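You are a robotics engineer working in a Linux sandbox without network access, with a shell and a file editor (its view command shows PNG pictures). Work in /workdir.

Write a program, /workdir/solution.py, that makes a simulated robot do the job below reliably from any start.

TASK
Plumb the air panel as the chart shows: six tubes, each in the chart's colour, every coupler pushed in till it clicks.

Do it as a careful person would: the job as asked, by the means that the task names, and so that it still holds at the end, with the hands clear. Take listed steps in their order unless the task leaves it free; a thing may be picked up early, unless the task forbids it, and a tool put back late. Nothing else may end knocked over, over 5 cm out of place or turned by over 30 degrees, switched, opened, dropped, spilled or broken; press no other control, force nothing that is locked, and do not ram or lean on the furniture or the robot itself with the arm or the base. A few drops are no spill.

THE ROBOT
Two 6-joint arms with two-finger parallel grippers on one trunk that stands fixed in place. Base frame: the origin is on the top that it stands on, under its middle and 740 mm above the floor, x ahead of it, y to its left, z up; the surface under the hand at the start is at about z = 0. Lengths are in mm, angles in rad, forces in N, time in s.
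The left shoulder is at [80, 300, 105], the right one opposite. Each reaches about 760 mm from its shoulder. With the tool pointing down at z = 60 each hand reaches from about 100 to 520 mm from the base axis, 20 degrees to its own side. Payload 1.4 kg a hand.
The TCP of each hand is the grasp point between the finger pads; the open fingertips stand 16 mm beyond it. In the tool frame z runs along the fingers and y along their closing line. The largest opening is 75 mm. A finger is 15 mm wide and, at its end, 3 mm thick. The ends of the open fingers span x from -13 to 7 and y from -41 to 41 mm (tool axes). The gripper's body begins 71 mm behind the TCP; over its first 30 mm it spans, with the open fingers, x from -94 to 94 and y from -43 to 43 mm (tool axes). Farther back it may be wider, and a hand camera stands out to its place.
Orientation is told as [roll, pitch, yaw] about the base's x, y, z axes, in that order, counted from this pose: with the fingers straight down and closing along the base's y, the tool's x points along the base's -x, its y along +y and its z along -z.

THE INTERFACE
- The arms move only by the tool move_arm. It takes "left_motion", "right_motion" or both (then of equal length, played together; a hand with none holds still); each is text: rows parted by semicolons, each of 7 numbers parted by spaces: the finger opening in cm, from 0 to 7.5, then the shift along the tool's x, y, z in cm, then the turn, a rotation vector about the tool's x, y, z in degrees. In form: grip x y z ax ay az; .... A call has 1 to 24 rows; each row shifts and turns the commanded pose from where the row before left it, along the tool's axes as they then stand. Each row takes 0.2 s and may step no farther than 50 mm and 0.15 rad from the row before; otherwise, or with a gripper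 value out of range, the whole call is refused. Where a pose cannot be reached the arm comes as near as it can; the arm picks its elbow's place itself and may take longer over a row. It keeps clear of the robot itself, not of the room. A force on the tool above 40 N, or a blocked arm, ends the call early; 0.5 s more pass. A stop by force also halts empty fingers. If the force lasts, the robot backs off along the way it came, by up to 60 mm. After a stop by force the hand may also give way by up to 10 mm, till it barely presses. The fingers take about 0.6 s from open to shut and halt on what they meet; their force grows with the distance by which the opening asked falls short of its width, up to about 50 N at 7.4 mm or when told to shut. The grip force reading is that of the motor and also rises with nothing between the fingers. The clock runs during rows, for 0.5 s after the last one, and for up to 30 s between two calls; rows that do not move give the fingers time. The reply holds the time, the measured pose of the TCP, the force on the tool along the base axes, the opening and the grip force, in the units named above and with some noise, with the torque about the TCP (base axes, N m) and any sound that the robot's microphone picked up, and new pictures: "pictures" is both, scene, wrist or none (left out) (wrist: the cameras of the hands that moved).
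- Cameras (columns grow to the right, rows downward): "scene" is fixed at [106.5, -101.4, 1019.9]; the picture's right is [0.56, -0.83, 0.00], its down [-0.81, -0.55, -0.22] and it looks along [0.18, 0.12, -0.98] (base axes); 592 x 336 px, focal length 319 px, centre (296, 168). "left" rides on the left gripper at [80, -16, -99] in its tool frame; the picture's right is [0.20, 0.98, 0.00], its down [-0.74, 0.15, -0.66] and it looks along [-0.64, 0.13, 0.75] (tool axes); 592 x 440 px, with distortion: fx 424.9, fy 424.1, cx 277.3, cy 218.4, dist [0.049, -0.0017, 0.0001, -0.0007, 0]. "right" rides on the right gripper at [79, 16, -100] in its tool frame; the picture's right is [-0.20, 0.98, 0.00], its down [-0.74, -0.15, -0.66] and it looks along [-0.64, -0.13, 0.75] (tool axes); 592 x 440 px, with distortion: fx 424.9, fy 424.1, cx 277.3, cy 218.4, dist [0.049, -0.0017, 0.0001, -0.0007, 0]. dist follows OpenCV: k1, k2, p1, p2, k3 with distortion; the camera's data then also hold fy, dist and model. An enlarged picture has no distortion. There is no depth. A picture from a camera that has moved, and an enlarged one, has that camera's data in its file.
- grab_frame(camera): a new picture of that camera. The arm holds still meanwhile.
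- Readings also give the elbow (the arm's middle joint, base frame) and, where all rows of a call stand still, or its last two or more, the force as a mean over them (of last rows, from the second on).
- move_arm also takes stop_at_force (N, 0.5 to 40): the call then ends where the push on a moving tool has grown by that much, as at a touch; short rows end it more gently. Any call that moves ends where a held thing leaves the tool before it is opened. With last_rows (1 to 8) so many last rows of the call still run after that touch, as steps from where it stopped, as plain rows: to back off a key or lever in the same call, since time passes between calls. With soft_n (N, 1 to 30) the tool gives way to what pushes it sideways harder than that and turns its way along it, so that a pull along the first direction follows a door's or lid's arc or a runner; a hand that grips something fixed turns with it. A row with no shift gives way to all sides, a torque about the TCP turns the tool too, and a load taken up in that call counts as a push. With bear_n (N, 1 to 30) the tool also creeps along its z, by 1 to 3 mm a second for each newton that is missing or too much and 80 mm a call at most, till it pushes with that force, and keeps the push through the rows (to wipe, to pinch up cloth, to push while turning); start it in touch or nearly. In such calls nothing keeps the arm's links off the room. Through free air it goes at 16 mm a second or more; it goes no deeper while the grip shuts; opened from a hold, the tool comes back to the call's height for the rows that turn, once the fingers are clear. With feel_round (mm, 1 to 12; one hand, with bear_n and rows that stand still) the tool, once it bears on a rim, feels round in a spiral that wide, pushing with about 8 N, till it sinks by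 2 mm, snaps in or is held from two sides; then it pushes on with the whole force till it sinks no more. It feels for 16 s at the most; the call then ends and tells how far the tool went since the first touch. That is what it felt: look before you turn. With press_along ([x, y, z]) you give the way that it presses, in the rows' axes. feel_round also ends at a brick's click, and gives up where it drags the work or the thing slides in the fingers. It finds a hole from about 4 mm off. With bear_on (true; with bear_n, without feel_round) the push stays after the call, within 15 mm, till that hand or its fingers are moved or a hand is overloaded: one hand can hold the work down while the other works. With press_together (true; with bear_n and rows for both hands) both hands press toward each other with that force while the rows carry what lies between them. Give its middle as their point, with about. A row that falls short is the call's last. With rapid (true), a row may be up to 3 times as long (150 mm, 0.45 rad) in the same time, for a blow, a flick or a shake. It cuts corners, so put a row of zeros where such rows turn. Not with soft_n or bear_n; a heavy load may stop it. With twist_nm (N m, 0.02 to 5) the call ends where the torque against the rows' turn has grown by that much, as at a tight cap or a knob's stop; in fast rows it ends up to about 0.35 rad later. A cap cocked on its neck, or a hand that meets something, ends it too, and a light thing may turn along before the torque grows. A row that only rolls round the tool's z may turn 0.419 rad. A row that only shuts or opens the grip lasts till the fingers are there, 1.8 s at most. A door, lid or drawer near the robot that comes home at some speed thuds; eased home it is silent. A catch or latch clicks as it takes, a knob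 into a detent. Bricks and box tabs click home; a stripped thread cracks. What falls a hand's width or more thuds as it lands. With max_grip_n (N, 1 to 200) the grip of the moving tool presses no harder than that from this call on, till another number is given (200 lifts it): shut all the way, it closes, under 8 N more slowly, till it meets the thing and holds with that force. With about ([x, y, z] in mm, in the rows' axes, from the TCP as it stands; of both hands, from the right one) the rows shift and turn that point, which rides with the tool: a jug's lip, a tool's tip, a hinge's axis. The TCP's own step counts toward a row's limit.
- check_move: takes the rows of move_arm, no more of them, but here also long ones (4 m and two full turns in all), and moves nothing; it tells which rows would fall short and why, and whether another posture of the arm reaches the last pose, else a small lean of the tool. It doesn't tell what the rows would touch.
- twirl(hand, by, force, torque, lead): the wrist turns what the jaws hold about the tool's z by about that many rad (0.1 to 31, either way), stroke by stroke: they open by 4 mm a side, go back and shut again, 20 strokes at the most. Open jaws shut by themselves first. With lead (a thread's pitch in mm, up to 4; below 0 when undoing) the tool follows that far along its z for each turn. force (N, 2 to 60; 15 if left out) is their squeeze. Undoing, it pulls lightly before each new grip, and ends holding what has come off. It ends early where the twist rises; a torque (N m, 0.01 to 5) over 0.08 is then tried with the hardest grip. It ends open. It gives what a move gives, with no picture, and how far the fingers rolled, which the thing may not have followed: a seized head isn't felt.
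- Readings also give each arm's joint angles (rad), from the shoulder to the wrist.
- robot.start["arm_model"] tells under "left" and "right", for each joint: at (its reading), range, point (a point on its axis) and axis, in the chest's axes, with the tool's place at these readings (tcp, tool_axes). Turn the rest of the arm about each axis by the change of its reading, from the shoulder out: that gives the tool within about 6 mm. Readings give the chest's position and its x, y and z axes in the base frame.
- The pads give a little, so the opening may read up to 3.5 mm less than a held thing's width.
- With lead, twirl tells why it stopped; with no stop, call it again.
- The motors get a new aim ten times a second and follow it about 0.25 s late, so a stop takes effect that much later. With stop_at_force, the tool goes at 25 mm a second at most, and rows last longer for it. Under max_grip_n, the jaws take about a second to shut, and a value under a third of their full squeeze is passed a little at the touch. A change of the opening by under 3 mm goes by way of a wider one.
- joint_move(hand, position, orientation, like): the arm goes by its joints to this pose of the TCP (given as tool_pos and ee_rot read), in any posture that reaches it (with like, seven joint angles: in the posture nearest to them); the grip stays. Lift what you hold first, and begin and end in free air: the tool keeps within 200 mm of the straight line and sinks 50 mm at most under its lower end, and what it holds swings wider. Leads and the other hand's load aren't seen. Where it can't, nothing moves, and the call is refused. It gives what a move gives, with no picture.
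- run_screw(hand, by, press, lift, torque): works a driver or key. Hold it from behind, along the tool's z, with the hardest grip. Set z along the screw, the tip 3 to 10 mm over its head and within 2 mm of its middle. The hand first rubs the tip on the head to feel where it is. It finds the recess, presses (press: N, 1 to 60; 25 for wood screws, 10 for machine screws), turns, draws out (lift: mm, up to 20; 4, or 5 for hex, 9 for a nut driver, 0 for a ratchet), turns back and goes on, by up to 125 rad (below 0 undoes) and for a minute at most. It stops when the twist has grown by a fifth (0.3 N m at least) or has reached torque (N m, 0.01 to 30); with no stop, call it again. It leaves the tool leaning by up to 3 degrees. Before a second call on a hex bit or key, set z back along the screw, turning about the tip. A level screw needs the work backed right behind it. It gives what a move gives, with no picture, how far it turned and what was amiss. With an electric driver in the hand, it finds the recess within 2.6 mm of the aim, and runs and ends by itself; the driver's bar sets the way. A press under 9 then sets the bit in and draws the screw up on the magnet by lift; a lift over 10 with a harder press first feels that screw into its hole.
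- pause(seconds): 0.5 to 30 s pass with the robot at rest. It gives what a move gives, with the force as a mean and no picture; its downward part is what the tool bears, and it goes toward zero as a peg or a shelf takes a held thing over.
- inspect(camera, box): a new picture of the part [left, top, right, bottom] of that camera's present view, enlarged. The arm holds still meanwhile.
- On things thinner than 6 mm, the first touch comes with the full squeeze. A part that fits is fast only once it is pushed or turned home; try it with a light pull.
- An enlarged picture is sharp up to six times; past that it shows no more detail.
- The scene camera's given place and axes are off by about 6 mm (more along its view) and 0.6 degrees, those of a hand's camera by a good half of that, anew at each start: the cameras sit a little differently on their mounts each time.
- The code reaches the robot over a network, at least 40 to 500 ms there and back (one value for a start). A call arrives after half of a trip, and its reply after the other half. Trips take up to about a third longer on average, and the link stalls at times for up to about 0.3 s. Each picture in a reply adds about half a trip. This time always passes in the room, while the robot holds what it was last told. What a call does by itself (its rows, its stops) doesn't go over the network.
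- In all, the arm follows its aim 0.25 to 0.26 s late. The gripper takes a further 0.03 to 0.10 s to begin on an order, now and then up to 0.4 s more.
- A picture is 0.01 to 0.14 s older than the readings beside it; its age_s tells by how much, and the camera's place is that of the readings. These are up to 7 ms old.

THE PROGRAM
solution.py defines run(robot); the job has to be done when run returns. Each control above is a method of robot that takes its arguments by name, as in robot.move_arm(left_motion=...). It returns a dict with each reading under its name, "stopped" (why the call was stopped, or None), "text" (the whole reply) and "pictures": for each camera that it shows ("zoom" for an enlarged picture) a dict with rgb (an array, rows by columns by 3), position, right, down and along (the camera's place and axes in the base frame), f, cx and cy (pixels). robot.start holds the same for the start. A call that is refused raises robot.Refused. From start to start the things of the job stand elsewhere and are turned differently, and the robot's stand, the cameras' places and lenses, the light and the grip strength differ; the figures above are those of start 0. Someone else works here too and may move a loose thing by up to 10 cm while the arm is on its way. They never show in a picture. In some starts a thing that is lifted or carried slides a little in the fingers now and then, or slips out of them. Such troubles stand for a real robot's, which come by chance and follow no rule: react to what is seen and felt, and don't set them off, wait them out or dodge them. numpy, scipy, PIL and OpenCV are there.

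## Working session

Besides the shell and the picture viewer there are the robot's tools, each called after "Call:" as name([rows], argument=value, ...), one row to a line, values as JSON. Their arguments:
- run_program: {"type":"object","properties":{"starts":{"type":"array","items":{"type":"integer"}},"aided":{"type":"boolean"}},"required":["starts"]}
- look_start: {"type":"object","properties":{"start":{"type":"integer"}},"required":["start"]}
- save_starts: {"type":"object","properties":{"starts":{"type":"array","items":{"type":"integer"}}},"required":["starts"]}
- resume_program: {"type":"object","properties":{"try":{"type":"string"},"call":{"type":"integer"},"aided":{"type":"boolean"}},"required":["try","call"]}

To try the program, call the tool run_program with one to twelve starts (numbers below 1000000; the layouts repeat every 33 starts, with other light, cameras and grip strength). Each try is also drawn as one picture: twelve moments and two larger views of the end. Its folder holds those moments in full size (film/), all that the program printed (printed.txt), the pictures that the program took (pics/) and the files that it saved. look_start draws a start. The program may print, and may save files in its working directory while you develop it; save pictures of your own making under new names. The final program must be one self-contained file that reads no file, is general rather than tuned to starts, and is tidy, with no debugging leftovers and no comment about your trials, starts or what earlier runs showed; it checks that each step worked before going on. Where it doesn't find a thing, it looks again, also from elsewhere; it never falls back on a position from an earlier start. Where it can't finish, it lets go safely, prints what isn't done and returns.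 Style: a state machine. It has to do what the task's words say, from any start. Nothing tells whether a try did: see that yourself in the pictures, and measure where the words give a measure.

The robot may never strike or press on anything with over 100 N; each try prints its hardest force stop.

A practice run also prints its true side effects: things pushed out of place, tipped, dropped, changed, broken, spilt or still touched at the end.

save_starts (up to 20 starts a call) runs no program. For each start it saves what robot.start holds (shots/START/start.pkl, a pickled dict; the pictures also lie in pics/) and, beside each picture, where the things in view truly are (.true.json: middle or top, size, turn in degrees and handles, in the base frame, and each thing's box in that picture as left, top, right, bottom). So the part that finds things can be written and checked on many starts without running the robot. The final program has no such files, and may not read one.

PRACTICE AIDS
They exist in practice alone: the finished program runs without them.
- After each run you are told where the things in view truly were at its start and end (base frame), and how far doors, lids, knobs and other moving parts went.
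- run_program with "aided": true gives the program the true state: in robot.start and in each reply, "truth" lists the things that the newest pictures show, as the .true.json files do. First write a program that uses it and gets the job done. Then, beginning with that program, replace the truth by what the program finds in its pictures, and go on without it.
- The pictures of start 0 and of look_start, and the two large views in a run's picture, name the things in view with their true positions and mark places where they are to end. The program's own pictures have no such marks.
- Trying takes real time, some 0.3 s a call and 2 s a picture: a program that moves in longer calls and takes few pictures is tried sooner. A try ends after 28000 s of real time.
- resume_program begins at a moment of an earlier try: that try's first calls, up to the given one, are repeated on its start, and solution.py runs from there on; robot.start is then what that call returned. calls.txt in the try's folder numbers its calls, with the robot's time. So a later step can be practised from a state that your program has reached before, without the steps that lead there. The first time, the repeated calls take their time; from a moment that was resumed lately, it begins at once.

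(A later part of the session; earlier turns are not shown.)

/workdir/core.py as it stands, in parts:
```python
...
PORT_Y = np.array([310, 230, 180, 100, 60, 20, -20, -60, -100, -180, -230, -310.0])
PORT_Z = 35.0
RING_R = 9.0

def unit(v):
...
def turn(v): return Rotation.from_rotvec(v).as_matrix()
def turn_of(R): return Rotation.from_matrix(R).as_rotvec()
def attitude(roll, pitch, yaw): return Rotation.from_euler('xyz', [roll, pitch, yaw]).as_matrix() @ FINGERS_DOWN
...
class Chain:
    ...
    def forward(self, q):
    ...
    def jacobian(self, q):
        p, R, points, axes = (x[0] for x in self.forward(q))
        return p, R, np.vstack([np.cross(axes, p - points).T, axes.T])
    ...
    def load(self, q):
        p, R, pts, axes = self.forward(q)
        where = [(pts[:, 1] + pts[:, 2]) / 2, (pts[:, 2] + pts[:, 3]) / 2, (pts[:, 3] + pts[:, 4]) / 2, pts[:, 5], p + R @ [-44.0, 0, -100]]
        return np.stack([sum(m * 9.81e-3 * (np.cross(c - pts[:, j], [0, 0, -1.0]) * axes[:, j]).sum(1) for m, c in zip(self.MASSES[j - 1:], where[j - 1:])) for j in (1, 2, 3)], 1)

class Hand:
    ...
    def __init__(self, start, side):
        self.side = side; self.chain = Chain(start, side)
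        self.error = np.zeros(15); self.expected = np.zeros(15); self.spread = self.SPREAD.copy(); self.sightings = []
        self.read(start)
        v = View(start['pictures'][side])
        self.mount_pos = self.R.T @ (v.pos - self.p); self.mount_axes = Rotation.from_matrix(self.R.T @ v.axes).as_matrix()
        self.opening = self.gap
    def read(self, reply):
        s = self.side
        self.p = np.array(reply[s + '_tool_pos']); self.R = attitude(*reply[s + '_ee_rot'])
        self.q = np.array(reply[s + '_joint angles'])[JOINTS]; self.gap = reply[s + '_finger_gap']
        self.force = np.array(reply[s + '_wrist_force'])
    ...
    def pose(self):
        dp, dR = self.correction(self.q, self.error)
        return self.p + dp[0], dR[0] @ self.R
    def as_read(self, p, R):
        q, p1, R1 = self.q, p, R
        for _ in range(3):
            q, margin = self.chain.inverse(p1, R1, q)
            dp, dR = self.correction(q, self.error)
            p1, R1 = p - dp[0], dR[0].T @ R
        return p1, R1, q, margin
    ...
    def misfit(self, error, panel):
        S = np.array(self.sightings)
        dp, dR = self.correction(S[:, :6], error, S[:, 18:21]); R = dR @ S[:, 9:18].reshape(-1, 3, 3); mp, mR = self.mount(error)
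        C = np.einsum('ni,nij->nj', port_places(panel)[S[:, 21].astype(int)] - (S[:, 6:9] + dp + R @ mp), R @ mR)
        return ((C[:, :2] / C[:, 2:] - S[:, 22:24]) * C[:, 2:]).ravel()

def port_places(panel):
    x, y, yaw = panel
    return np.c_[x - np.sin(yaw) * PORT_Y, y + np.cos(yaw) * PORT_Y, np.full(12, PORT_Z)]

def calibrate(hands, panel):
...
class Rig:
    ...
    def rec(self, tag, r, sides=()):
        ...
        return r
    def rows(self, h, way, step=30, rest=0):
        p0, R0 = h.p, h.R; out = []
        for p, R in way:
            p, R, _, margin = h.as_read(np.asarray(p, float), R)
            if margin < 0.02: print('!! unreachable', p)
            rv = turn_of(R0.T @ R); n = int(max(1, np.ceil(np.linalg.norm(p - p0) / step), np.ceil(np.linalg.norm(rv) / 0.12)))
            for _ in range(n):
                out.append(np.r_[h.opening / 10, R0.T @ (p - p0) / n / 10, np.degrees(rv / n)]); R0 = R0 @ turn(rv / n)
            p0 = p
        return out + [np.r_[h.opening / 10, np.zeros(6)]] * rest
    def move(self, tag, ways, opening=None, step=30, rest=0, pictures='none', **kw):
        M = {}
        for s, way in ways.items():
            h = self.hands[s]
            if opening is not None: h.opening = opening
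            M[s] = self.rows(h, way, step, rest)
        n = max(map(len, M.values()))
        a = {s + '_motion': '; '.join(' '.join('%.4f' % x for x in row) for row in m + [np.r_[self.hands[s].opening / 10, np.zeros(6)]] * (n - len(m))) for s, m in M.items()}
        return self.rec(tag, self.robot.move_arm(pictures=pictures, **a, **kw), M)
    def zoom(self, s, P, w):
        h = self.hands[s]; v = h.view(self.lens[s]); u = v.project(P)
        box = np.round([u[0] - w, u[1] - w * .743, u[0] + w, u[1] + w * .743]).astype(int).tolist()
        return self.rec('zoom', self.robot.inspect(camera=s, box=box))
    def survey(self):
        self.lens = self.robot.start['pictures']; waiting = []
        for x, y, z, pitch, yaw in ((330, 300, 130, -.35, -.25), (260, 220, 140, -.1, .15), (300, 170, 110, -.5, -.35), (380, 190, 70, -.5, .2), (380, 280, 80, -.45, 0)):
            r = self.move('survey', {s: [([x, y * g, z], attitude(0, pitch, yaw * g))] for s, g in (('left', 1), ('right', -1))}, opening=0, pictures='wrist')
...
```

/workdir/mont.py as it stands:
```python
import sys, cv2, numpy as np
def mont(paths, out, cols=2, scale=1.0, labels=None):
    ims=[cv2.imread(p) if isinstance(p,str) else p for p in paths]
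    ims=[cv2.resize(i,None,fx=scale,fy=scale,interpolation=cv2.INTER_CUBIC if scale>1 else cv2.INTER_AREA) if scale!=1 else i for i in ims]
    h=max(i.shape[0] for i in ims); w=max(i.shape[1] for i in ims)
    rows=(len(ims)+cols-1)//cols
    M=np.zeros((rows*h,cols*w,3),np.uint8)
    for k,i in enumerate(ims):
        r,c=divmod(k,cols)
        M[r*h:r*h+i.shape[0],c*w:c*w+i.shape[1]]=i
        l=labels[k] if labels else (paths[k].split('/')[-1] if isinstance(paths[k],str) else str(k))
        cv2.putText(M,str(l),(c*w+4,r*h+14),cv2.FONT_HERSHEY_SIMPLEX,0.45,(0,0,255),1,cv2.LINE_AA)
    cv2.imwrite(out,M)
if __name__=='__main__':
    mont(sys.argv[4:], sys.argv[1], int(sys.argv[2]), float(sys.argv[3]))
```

Call:
run_program(starts=[2], aided=true)

```text
start 2: the program ran to its end; ended at 27 s after 26 calls; force stops 0; side effects: none; picture: runs/008_start2/film.png
truly, at the start (base frame, mm): black air tube middle [255.0, 311.0, 4.0]; black coupler middle [347.0, 370.0, 7.0], turned -74.0 degrees; black coupler middle [364.0, 309.0, 7.0], turned -74.0 degrees; blue air tube middle [271.0, 186.0, 4.0]; blue coupler middle [368.0, 237.0, 7.0], turned -79.0 degrees; blue coupler middle [380.0, 174.0, 7.0], turned -79.0 degrees; yellow air tube middle [273.0, 47.0, 4.0]; yellow coupler middle [381.0, 61.0, 7.0], turned -100.0 degrees; yellow coupler middle [371.0, -2.0, 7.0], turned -100.0 degrees; blue air tube middle [247.0, -77.0, 4.0]; blue coupler middle [354.0, -60.0, 7.0], turned -98.0 degrees; blue coupler middle [345.0, -124.0, 7.0], turned -98.0 degrees; yellow air tube middle [214.0, -217.0, 4.0]; yellow coupler middle [310.0, -166.0, 7.0], turned -79.0 degrees; yellow coupler middle [322.0, -229.0, 7.0], turned -79.0 degrees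; black air tube middle [286.0, -393.0, 4.0]
truly, at the end (base frame, mm): black air tube middle [255.0, 311.0, 4.0]; black coupler middle [347.0, 370.0, 7.0], turned -74.0 degrees; black coupler middle [364.0, 309.0, 7.0], turned -74.0 degrees; blue air tube middle [271.0, 186.0, 4.0]; blue coupler middle [368.0, 237.0, 7.0], turned -79.0 degrees; blue coupler middle [380.0, 174.0, 7.0], turned -79.0 degrees; yellow air tube middle [273.0, 47.0, 4.0]; yellow coupler middle [381.0, 61.0, 7.0], turned -100.0 degrees; yellow coupler middle [371.0, -2.0, 7.0], turned -100.0 degrees; blue air tube middle [247.0, -77.0, 4.0]; blue coupler middle [354.0, -60.0, 7.0], turned -98.0 degrees; blue coupler middle [345.0, -124.0, 7.0], turned -98.0 degrees; yellow air tube middle [214.0, -217.0, 4.0]; yellow coupler middle [310.0, -166.0, 7.0], turned -79.0 degrees; yellow coupler middle [322.0, -229.0, 7.0], turned -79.0 degrees; black air tube middle [286.0, -393.0, 4.0]
 
   rings left 8 ([np.int64(7), np.int64(5), np.int64(6), np.int64(4), np.int64(3), np.int64(2), np.int64(1), np.int64(0)], array([446.05,  -5.38,   0.  ]))
   rings right 7 ([np.int64(10), np.int64(9), np.int64(8), np.int64(7), np.int64(6), np.int64(5), np.int64(4)], array([434.69,  -8.19,   0.  ]))
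4 survey t=6.8 l [379.7 189.9  73.3] [  0.3 -28.7  10.8] F [-1.1  2.  -0.8] gap 0.0 
4 survey t=6.8 r [ 379.8 -190.9   69.5] [ -0.4 -28.6 -10.6] F [-1.9 -0.6 -0.8] gap 0.0 
   rings left 2 None
   rings right 3 None
5 survey t=8.3 l [384.5 281.   79. ] [  0.1 -26.1   0.3] F [ 0.8 -0.9 -0.4] gap 0.0 
5 survey t=8.3 r [ 380.  -279.4   79.1] [ -0.  -26.6  -0.6] F [ 0.2 -0.1 -0.6] gap 0.0 
   rings left 1 None
   rings right 3 None
panel [447.09 -10.86  -0.01]
left 15 [ 0.32 -0.44 -0.5  -1.15 -0.15 -2.38  0.1   0.08  0.52] [-4.8 -0.  -0. ] rms 0.47519329000573274
right 19 [-0.4   0.1  -0.8  -0.29 -0.06  4.03  0.07  0.11  0.7 ] [-4.2  0.7  1.9] rms 0.5740675401941512
6 tips t=11.7 l [258.3 439.8  90.5] [  0.  -11.2  -0.2] F [-0.7  0.2 -0.2] gap 75.0 
6 tips t=11.7 r [ 258.2 -300.1   90.9] [  0.2 -11.3   0.2] F [ 1.1  1.  -0.4] gap 74.8 
7 gap t=13.3 l [258.3 439.9  90.6] [  0.  -11.2  -0.2] F [-0.5 -0.9 -1.6] gap 75.0 
7 gap t=13.3 r [ 258.1 -300.1   90.8] [  0.2 -11.3   0.2] F [0.3 0.2 0.5] gap 74.8 
12 gap t=15.3 l [258.2 440.   90.6] [  0.  -11.2  -0.1] F [ 0.5  0.6 -0.1] gap 40.0 
12 gap t=15.3 r [ 257.7 -299.8   90.9] [  0.1 -11.4   0.2] F [ 0.8 -0.2 -0.3] gap 39.6 
17 gap t=17.4 l [258.2 440.1  90.6] [  0.  -11.2  -0.1] F [ 0.  -0.5 -0.3] gap 14.0 
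17 gap t=17.4 r [ 257.7 -299.9   90.8] [  0.2 -11.2   0.2] F [1.1 0.2 0.1] gap 13.6 
20 gap t=19.3 l [258.  439.7  90.7] [  0.  -11.3  -0.1] F [-0.5 -0.7  1. ] gap 0.0 
20 gap t=19.3 r [ 257.7 -299.9   90.8] [  0.2 -11.2   0.2] F [ 0.   0.3 -0.1] gap 0.0 
23 up t=20.6 r [ 330.5 -330.4  119.5] [  0.1 -16.9  -0.2] F [-3.  -0.2 -0.8] gap 0.0 
24 over t=23.4 l [367.9 170.7  50.6] [ -0.3 -25.8  11. ] F [-1.8  0.9 -0.5] gap 32.0 
25 low t=24.2 l [370.8 172.3  24.6] [ -0.2 -25.8  11.3] F [ 0.3 -0.9  0.8] gap 32.0 
26 touch t=26.6 l [370.9 171.9  15.5] [ -0.1 -25.8  11.2] F [ 0.3 -0.9  1.8] gap 32.0 stopped in row 9 (left hand): the force on the tool changed by as much as was asked; the commanded pose now lies on the row's line, as far along as the tool got
   >> stopped in row 9 (left hand): the force on the tool changed by as much as was asked; the commanded pose now lies on the row's line, as far along as the tool got
```

```bash
cd /workdir; cat > show.py <<'EOF'
import sys,pickle,numpy as np,cv2
from mont import mont
def pics(run,items,gamma=1.0):
    L=pickle.load(open(f'runs/{run}/log.pkl','rb')); out=[];lab=[]
    for it in items:
        n,_,c=str(it).partition(':'); P=L[int(n)][1]['pictures']
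        for k in P:
            if c and not k.startswith(c): continue
            im=P[k]['rgb'][...,::-1]; out.append((255*(im/255.)**gamma).astype(np.uint8)); lab.append(f'{n} {L[int(n)][0]} {k}')
    return out,lab
if __name__=='__main__':
    ims,lab=pics(sys.argv[1],sys.argv[5:],float(sys.argv[4])); mont(ims,'v/a.png',int(sys.argv[2]),float(sys.argv[3]),lab)
EOF
python3 show.py 008_start2 4 0.75 0.6 8 9 18 21 10 11 19 22 24 25 26 3:l
```

```text
(no output)
```

View /workdir/v/a.png

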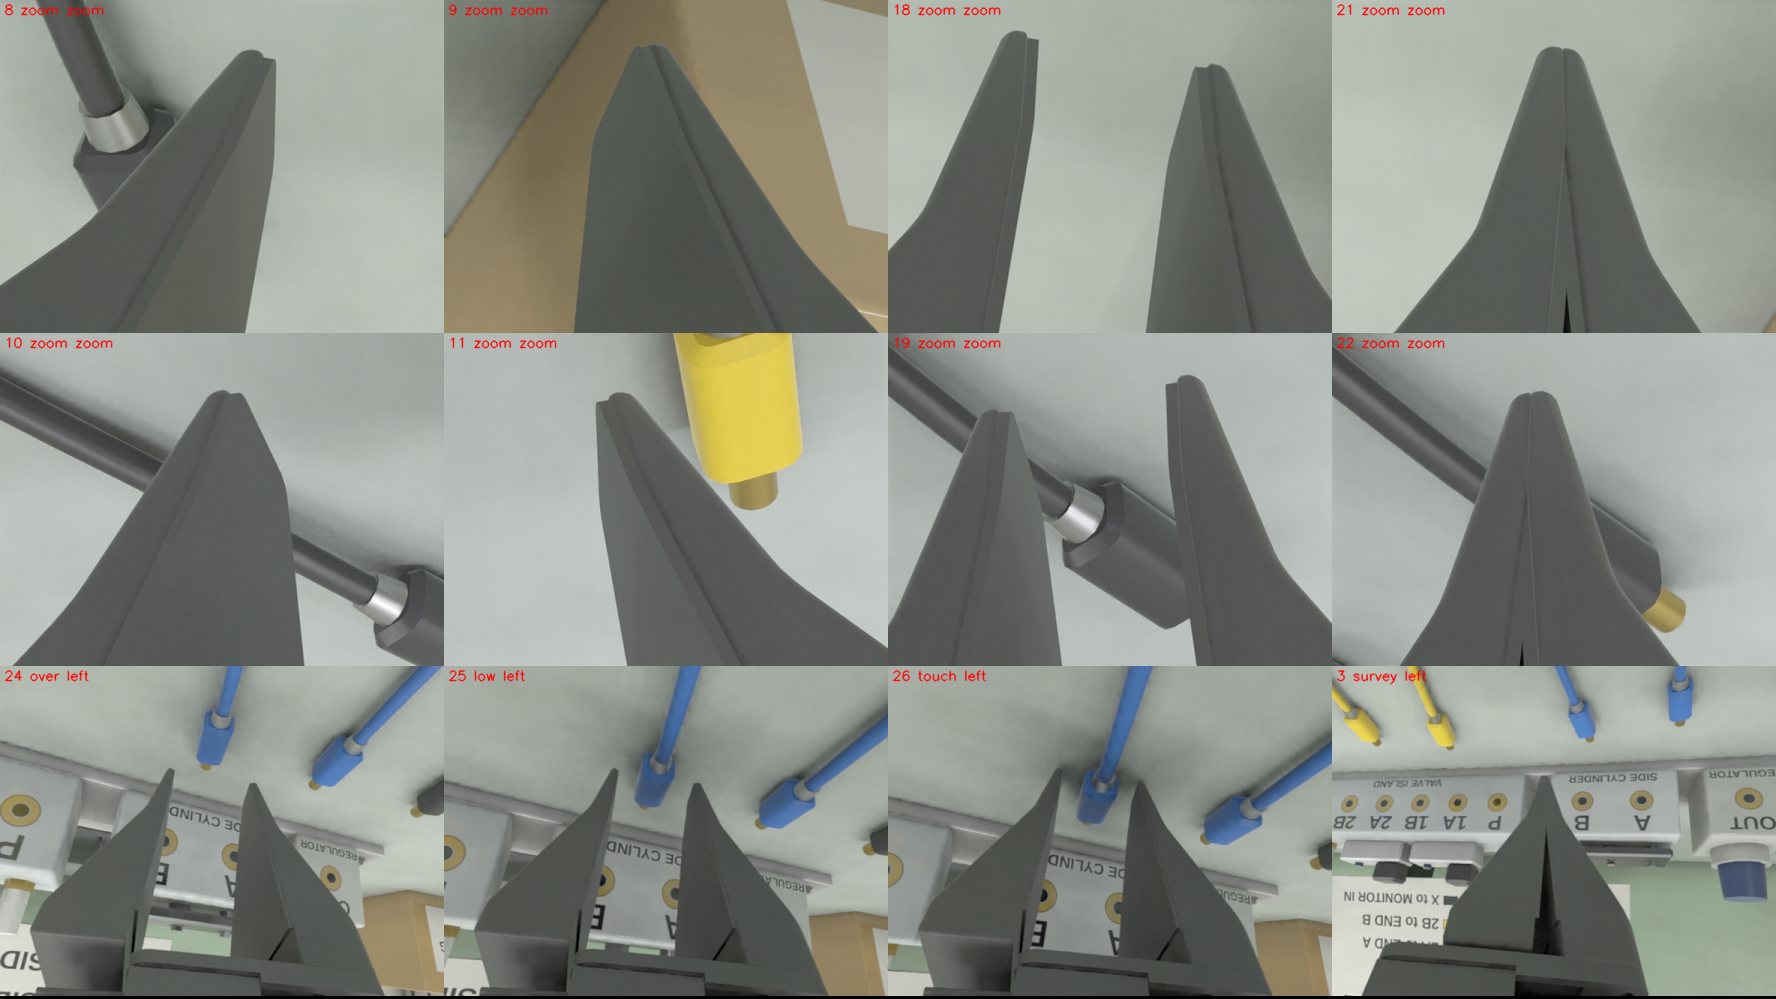

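```bash
cd /workdir; tail -3 runs/008_start2/calls.txt; cat > exp.py <<'EOF'
import sys, pickle
from core import *
np.set_printoptions(precision=2,suppress=True,linewidth=200)
def resume(robot,run,start):
    st=pickle.load(open(f'/workdir/shots/{start}/start.pkl','rb'))
    g=Rig(robot,st); g.hands,g.panel=pickle.load(open(f'/workdir/runs/{run}/cal.pkl','rb')); g.lens=st['pictures']
    for h in g.hands.values(): h.read(robot.start)
    return g
def truth(g,name):
    for t in g.reply.get('truth',[]):
        if name in t['name'] and 'coupler' in t['name']: print('      T',t['name'],t['centre'],t['yaw']+90,t['tilt'])
def done(g):
    pickle.dump(g.log,open('log.pkl','wb')); pickle.dump((g.hands,g.panel),open('cal.pkl','wb'))
EOF
cat > solution.py <<'EOF'
import sys; sys.path.insert(0,'/workdir')
from exp import *
def run(robot):
    g=resume(robot,'008_start2',2); h=g.hands['left']
    try:
        p,R=h.pose()
        g.move('raise',{'left':[(p+[0,0,2],R)]})
        g.move('shut',{'left':[]},opening=0,rest=4,pictures='wrist'); truth(g,'blue'); print(g.reply['left_gripper_force'])
        p,R=h.pose(); g.zoom('left',p+R@[-5,0,8],70)
        c=np.array([380,174,8.3]); ct=R.T@(c-p); ct[1]=0; print('in hand',ct)
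        g.move('lift',{'left':[(p+[0,0,35],R)]},pictures='wrist'); truth(g,'blue')
        p,R=h.pose(); g.zoom('left',p+R@[-5,0,8],70)
        port=port_places(g.panel)[4]; R=attitude(0,-.45,g.panel[2]); n=np.array([np.cos(g.panel[2]),np.sin(g.panel[2]),0])
        at=lambda d:(port-n*(22+d)-R@ct,R)
        g.move('carry',{'left':[at(30)]},pictures='both'); truth(g,'blue')
        g.move('near',{'left':[at(12)]},pictures='wrist'); truth(g,'blue')
        p,R_=h.pose(); g.zoom('left',p+R@[-5,0,8],70)
        g.move('near',{'left':[at(4)]})
        g.move('near',{'left':[at(4)]},pictures='wrist'); truth(g,'blue'); print('want',at(4)[0])
        p,R_=h.pose(); g.zoom('left',p+R@[-5,0,8],70)
        g.move('push',{'left':[at(-20)]},step=2,stop_at_force=30,pictures='both'); truth(g,'blue')
        print(g.reply['text'])
        p,R_=h.pose(); g.zoom('left',p+R@[-5,0,8],70)
    finally: done(g)
EOF
```

```text
24 23.4 s move_arm
25 24.2 s move_arm
26 26.6 s move_arm
```

Call:
resume_program(try="008_start2", call=26, aided=true)

```text
start 2: the program ran to its end; ended at 37 s after 13 calls; force stops 0; side effects: ap blue1 tube b is still touched; picture: runs/009_start2/film.png
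truly, at the start (base frame, mm): black air tube middle [255.0, 311.0, 4.0]; black coupler middle [347.0, 370.0, 7.0], turned -74.0 degrees; black coupler middle [364.0, 309.0, 7.0], turned -74.0 degrees; blue air tube middle [271.0, 186.0, 4.0]; blue coupler middle [368.0, 237.0, 7.0], turned -79.0 degrees; blue coupler middle [380.0, 174.0, 7.0], turned -79.0 degrees; yellow air tube middle [273.0, 47.0, 4.0]; yellow coupler middle [381.0, 61.0, 7.0], turned -100.0 degrees; yellow coupler middle [371.0, -2.0, 7.0], turned -100.0 degrees; blue air tube middle [247.0, -77.0, 4.0]; blue coupler middle [354.0, -60.0, 7.0], turned -98.0 degrees; blue coupler middle [345.0, -124.0, 7.0], turned -98.0 degrees; yellow air tube middle [214.0, -217.0, 4.0]; yellow coupler middle [310.0, -166.0, 7.0], turned -79.0 degrees; yellow coupler middle [322.0, -229.0, 7.0], turned -79.0 degrees; black air tube middle [286.0, -393.0, 4.0]
truly, at the end (base frame, mm): black air tube middle [255.0, 311.0, 4.0]; black coupler middle [347.0, 370.0, 7.0], turned -74.0 degrees; blue air tube middle [306.0, 113.0, 13.0]; blue coupler middle [423.0, 50.0, 29.0], turned -91.0 degrees; yellow air tube middle [273.0, 47.0, 4.0]; yellow coupler middle [381.0, 61.0, 7.0], turned -100.0 degrees; yellow coupler middle [371.0, -2.0, 7.0], turned -100.0 degrees; blue air tube middle [247.0, -77.0, 4.0]; blue coupler middle [354.0, -60.0, 7.0], turned -98.0 degrees; blue coupler middle [345.0, -124.0, 7.0], turned -98.0 degrees; yellow air tube middle [214.0, -217.0, 4.0]; yellow coupler middle [310.0, -166.0, 7.0], turned -79.0 degrees; yellow coupler middle [322.0, -229.0, 7.0], turned -79.0 degrees; black air tube middle [286.0, -393.0, 4.0]; black coupler middle [358.0, -311.0, 7.0], turned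 -58.0 degrees; black coupler middle [392.0, -365.0, 7.0], turned -58.0 degrees
] F [ 1.  -0.1 -0.5] gap 12.8 
      T blue coupler [368.0, 237.0, 7.0] 11.0 90
      T blue coupler [379.0, 175.0, 7.0] 11.0 90
      T blue coupler [354.0, -60.0, 7.0] -8.0 90
      T blue coupler [345.0, -124.0, 7.0] -8.0 90
53.1
in hand [-3.55  0.   11.26]
4 lift t=30.0 l [370.5 172.9  50.7] [  0.3 -25.7  10.8] F [-0.3  0.1 -1.7] gap 12.8 
      T blue coupler [368.0, 237.0, 7.0] 11.0 90
      T blue coupler [378.0, 176.0, 41.0] 11.0 90
      T blue coupler [354.0, -60.0, 7.0] -8.0 90
      T blue coupler [345.0, -124.0, 7.0] -8.0 90
6 carry t=31.7 l [387.7  48.7  45. ] [ -0.3 -25.9  -0.1] F [-1.8  1.7 -0.6] gap 12.8 
      T blue coupler [368.0, 237.0, 7.0] 36.0 90
      T blue coupler [396.0, 48.0, 36.0] 0.0 90
      T blue coupler [354.0, -60.0, 7.0] -8.0 90
      T blue coupler [345.0, -124.0, 7.0] -8.0 90
7 near t=32.5 l [407.1  49.   43. ] [  0.3 -26.   -0.6] F [ 0.1  0.1 -0.4] gap 12.8 
      T blue coupler [368.0, 237.0, 7.0] 41.0 90
      T blue coupler [415.0, 49.0, 34.0] 0.0 90
      T blue coupler [354.0, -60.0, 7.0] -8.0 90
      T blue coupler [345.0, -124.0, 7.0] -8.0 90
9 near t=33.4 l [413.1  49.   44.2] [ -0.1 -26.   -0.2] F [-1.8  0.2  0. ] gap 12.8 
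10 near t=34.1 l [413.9  50.1  44.7] [  0.1 -25.6  -0.2] F [-0.9  0.5 -0.5] gap 12.8 
      T blue coupler [368.0, 237.0, 7.0] 43.0 90
      T blue coupler [422.0, 49.0, 36.0] 0.0 90
      T blue coupler [354.0, -60.0, 7.0] -8.0 90
      T blue coupler [345.0, -124.0, 7.0] -8.0 90
want [413.35  49.34  43.6 ]
12 push t=37.2 l [417.6  51.6  38.7] [  0.4 -21.1  -1.7] F [-4.5 -1.4  1.2] gap 12.8 
      T blue coupler [423.0, 50.0, 29.0] -1.0 85
      T blue coupler [354.0, -60.0, 7.0] -8.0 90
      T blue coupler [345.0, -124.0, 7.0] -8.0 90
time: 37.2
left_tool_pos: [416.1, 54.4, 40.7]
left_ee_rot: [0.0, -0.361, 0.019]
left_wrist_force: [-4.5, -1.4, 1.2]
left_torque: [0.02, 0.03, -0.05]
left_finger_gap: 12.8
left_gripper_force: 52.6
left_joint angles: [0.628, 0.517, 0.0, 1.501, 0.831, 1.785, 0.616]
left_elbow: [181.9, 212.0, 335.0]
right_tool_pos: [329.9, -332.0, 120.2]
right_ee_rot: [-0.023, -0.297, 0.079]
right_wrist_force: [0.2, -0.2, -0.4]
right_torque: [0.02, -0.03, -0.01]
right_finger_gap: 0.0
right_gripper_force: 41.1
right_joint angles: [-0.108, -0.112, 0.0, 1.941, 1.016, 1.539, -0.178]
right_elbow: [51.0, -299.0, 367.1]
left joints allow a turn about the tool's z of: [2.793, -1.396]
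chest position: [-0.1, -0.1, 105.0]
chest axes: [[1.0, 0.0, 0.0], [0.0, 1.0, 0.0], [0.0, 0.0, 1.0]]
```

```bash
cd /workdir; python3 show.py 009_start2 4 0.75 0.8 2 3 6:l 7 8 10 11 13; ls runs/009_start2/film; python3 - <<'EOF'
from mont import mont
mont(['runs/009_start2/film.png'],'v/b.png',1,1.0)
import cv2
im=cv2.imread('runs/009_start2/film.png'); print(im.shape)
EOF
```

```text
00_0s.png
01_5s.png
02_5s.png
03_12s.png
04_17s.png
05_23s.png
06_23s.png
07_29s.png
08_32s.png
09_37s.png
10_37s.png
11_37s.png
(1000, 1280, 3)
```

View /workdir/v/a.png

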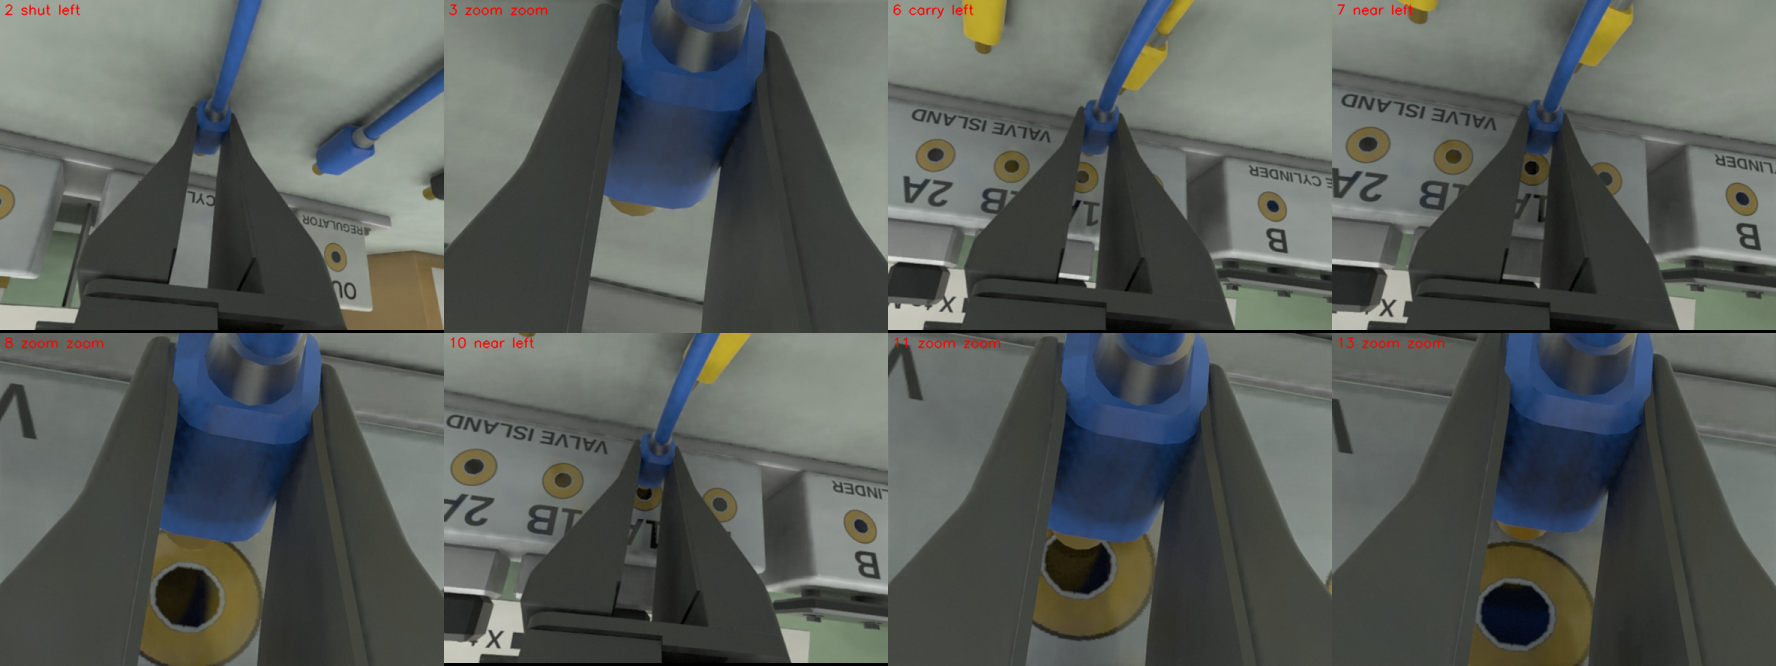

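```bash
cd /workdir; python3 - <<'EOF'
import re
s=open('core.py').read()
s=s.replace("PORT_Z = 35.0","PORT_Z = 40.0")
s=s.replace("""        self.opening = self.gap
""","""        self.opening = self.gap; self.aim = (self.p, self.R)
""")
old=s[s.index("    def rows(self, h, way"):s.index("    def zoom(self")]
new='''    def rows(self, h, way, step=30, rest=0):
        p0, R0 = h.aim; out = []
        for w in way:
            p, R, q, margin = h.as_read(np.asarray(w[0], float), w[1])
            if len(w) > 2:
                _, _, J = h.chain.jacobian(q); p1, R1, _, _ = h.chain.forward([q, q + J[:3].T @ w[2] / 1000 / STIFFNESS])
                p, R = p + p1[1] - p1[0], R1[1] @ R1[0].T @ R
            if margin < 0.02: print('!! unreachable', p)
            rv = turn_of(R0.T @ R); n = int(max(1, np.ceil(np.linalg.norm(p - p0) / step), np.ceil(np.linalg.norm(rv) / 0.12)))
            for _ in range(n):
                out.append(np.r_[h.opening / 10, R0.T @ (p - p0) / n / 10, np.degrees(rv / n)]); R0 = R0 @ turn(rv / n)
            p0 = p
        h.aim = (p0, R0)
        return out + [np.r_[h.opening / 10, np.zeros(6)]] * rest
    def move(self, tag, ways, opening=None, step=30, rest=0, pictures='none', sync=True, **kw):
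        M = {}
        for s, way in ways.items():
            h = self.hands[s]
            if opening is not None: h.opening = opening
            if sync: h.aim = (h.p, h.R)
            M[s] = self.rows(h, way, step, rest)
        n = max(map(len, M.values()))
        a = {s + '_motion': '; '.join(' '.join('%.4f' % x for x in row) for row in m + [np.r_[self.hands[s].opening / 10, np.zeros(6)]] * (n - len(m))) for s, m in M.items()}
        r = self.robot.move_arm(pictures=pictures, **a, **kw); r['aim'] = {s: h.aim for s, h in self.hands.items()}
        return self.rec(tag, r, M)
'''
s=s.replace(old,new).replace("RING_R = 9.0","RING_R = 9.0\nSTIFFNESS = np.array([80, 80, 80, 10, 10, 10.0])")
open('core.py','w').write(s)
EOF
cat > solution.py <<'EOF'
import sys; sys.path.insert(0,'/workdir')
from exp import *
def run(robot):
    g=resume(robot,'008_start2',2); h=g.hands['left']; h.opening=0
    g.panel=calibrate(g.hands.values(),g.panel); print(g.panel,[np.std(x.misfit(x.error,g.panel)) for x in g.hands.values()])
    try:
        p,R=h.pose(); print('touch pose',p)
        g.move('raise',{'left':[(p+[0,0,2],R)]},opening=32)
        g.move('shut',{'left':[]},opening=0,rest=4)
        p,R=h.pose(); ct=R.T@(np.array([379,175,7.])-p); ct[1]=0; print('in hand',ct)
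        g.move('lift',{'left':[(p+[0,0,35],R)]})
        port=port_places(g.panel)[4]; R=attitude(0,-.45,g.panel[2]); n=np.array([np.cos(g.panel[2]),np.sin(g.panel[2]),0])
        at=lambda d,o=(0,0,0):(port-n*(22+d)-R@ct+o,R)
        g.move('carry',{'left':[at(30)]})
        g.verbose=False
        for ax in (1,2,0):
            for o in (1,2,3,4,3,2,1,0,-1,-2,-3,-4,-2,0):
                g.move('step',{'left':[at(30,np.eye(3)[ax]*o)]},sync=False); print(ax,o,h.pose()[0]-at(30)[0])
        g.verbose=True
        g.move('near',{'left':[at(5)]},sync=False)
        g.move('near',{'left':[at(4)]},pictures='wrist'); truth(g,'blue'); print('want',at(4)[0])
        p,R_=h.pose(); g.zoom('left',p+R@[-5,0,12],70)
        for d,F in ((0,0),(-3,1),(-6,2),(-9,3),(-12,4),(-12,6),(-12,8),(-12,10),(-12,12),(-12,15),(-12,18)):
            g.move('push%d'%F,{'left':[at(d)+(n*F,)]},step=5,sync=False,rest=2)
            if 'click' in g.reply['text']: break
        g.grab=g.rec('g',robot.grab_frame(camera='left')); truth(g,'blue')
        p,R_=h.pose(); g.zoom('left',p+R@[-5,0,12],70)
        g.move('relax',{'left':[(p,R_)]},step=10,sync=False)
        g.move('open',{'left':[]},opening=26,rest=3,sync=False)
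        g.move('up',{'left':[(p+[-10,0,40],R_),(p+[-100,60,70],R_)]},pictures='both'); truth(g,'blue')
    finally: done(g)
EOF
```

```text
(no output)
```

Call:
resume_program(try="008_start2", call=26, aided=true)

```text
start 2: the program crashed; ended at 28 s after 1 calls; force stops 0; side effects: none; picture: runs/010_start2/film.png
truly, at the start (base frame, mm): black air tube middle [255.0, 311.0, 4.0]; black coupler middle [347.0, 370.0, 7.0], turned -74.0 degrees; black coupler middle [364.0, 309.0, 7.0], turned -74.0 degrees; blue air tube middle [271.0, 186.0, 4.0]; blue coupler middle [368.0, 237.0, 7.0], turned -79.0 degrees; blue coupler middle [380.0, 174.0, 7.0], turned -79.0 degrees; yellow air tube middle [273.0, 47.0, 4.0]; yellow coupler middle [381.0, 61.0, 7.0], turned -100.0 degrees; yellow coupler middle [371.0, -2.0, 7.0], turned -100.0 degrees; blue air tube middle [247.0, -77.0, 4.0]; blue coupler middle [354.0, -60.0, 7.0], turned -98.0 degrees; blue coupler middle [345.0, -124.0, 7.0], turned -98.0 degrees; yellow air tube middle [214.0, -217.0, 4.0]; yellow coupler middle [310.0, -166.0, 7.0], turned -79.0 degrees; yellow coupler middle [322.0, -229.0, 7.0], turned -79.0 degrees; black air tube middle [286.0, -393.0, 4.0]
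truly, at the end (base frame, mm): black air tube middle [255.0, 311.0, 4.0]; black coupler middle [347.0, 370.0, 7.0], turned -74.0 degrees; black coupler middle [364.0, 309.0, 7.0], turned -74.0 degrees; blue air tube middle [271.0, 186.0, 4.0]; blue coupler middle [368.0, 237.0, 7.0], turned -79.0 degrees; blue coupler middle [380.0, 174.0, 7.0], turned -79.0 degrees; yellow air tube middle [273.0, 47.0, 4.0]; yellow coupler middle [381.0, 61.0, 7.0], turned -100.0 degrees; yellow coupler middle [371.0, -2.0, 7.0], turned -100.0 degrees; blue air tube middle [247.0, -77.0, 4.0]; blue coupler middle [354.0, -60.0, 7.0], turned -98.0 degrees; blue coupler middle [345.0, -124.0, 7.0], turned -98.0 degrees; yellow air tube middle [214.0, -217.0, 4.0]; yellow coupler middle [310.0, -166.0, 7.0], turned -79.0 degrees; yellow coupler middle [322.0, -229.0, 7.0], turned -79.0 degrees; black air tube middle [286.0, -393.0, 4.0]
[447.15 -10.82  -0.01] [np.float64(0.4593962333717448), np.float64(0.5590424424600429)]
touch pose [371.71 171.6   19.5 ]
Traceback (most recent call last):
  File "solution.py", line 8, in run
    g.move('raise',{'left':[(p+[0,0,2],R)]},opening=32)
    ~~~~~~^^^^^^^^^^^^^^^^^^^^^^^^^^^^^^^^^^^^^^^^^^^^^
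  File "/workdir/core.py", line 257, in move
    r = self.robot.move_arm(pictures=pictures, **a, **kw); r['aim'] = {s: h.aim for s, h in self.hands.items()}
                                                                          ^^^^^
AttributeError: 'Hand' object has no attribute 'aim'
```

```bash
cd /workdir; head -75 runs/010_start2/printed.txt | cut -c1-150
```

```text
[447.15 -10.82  -0.01] [np.float64(0.4593962333717448), np.float64(0.5590424424600429)]
touch pose [371.71 171.6   19.5 ]
Traceback (most recent call last):
  File "solution.py", line 8, in run
    g.move('raise',{'left':[(p+[0,0,2],R)]},opening=32)
    ~~~~~~^^^^^^^^^^^^^^^^^^^^^^^^^^^^^^^^^^^^^^^^^^^^^
  File "/workdir/core.py", line 257, in move
    r = self.robot.move_arm(pictures=pictures, **a, **kw); r['aim'] = {s: h.aim for s, h in self.hands.items()}
                                                                          ^^^^^
AttributeError: 'Hand' object has no attribute 'aim'
```

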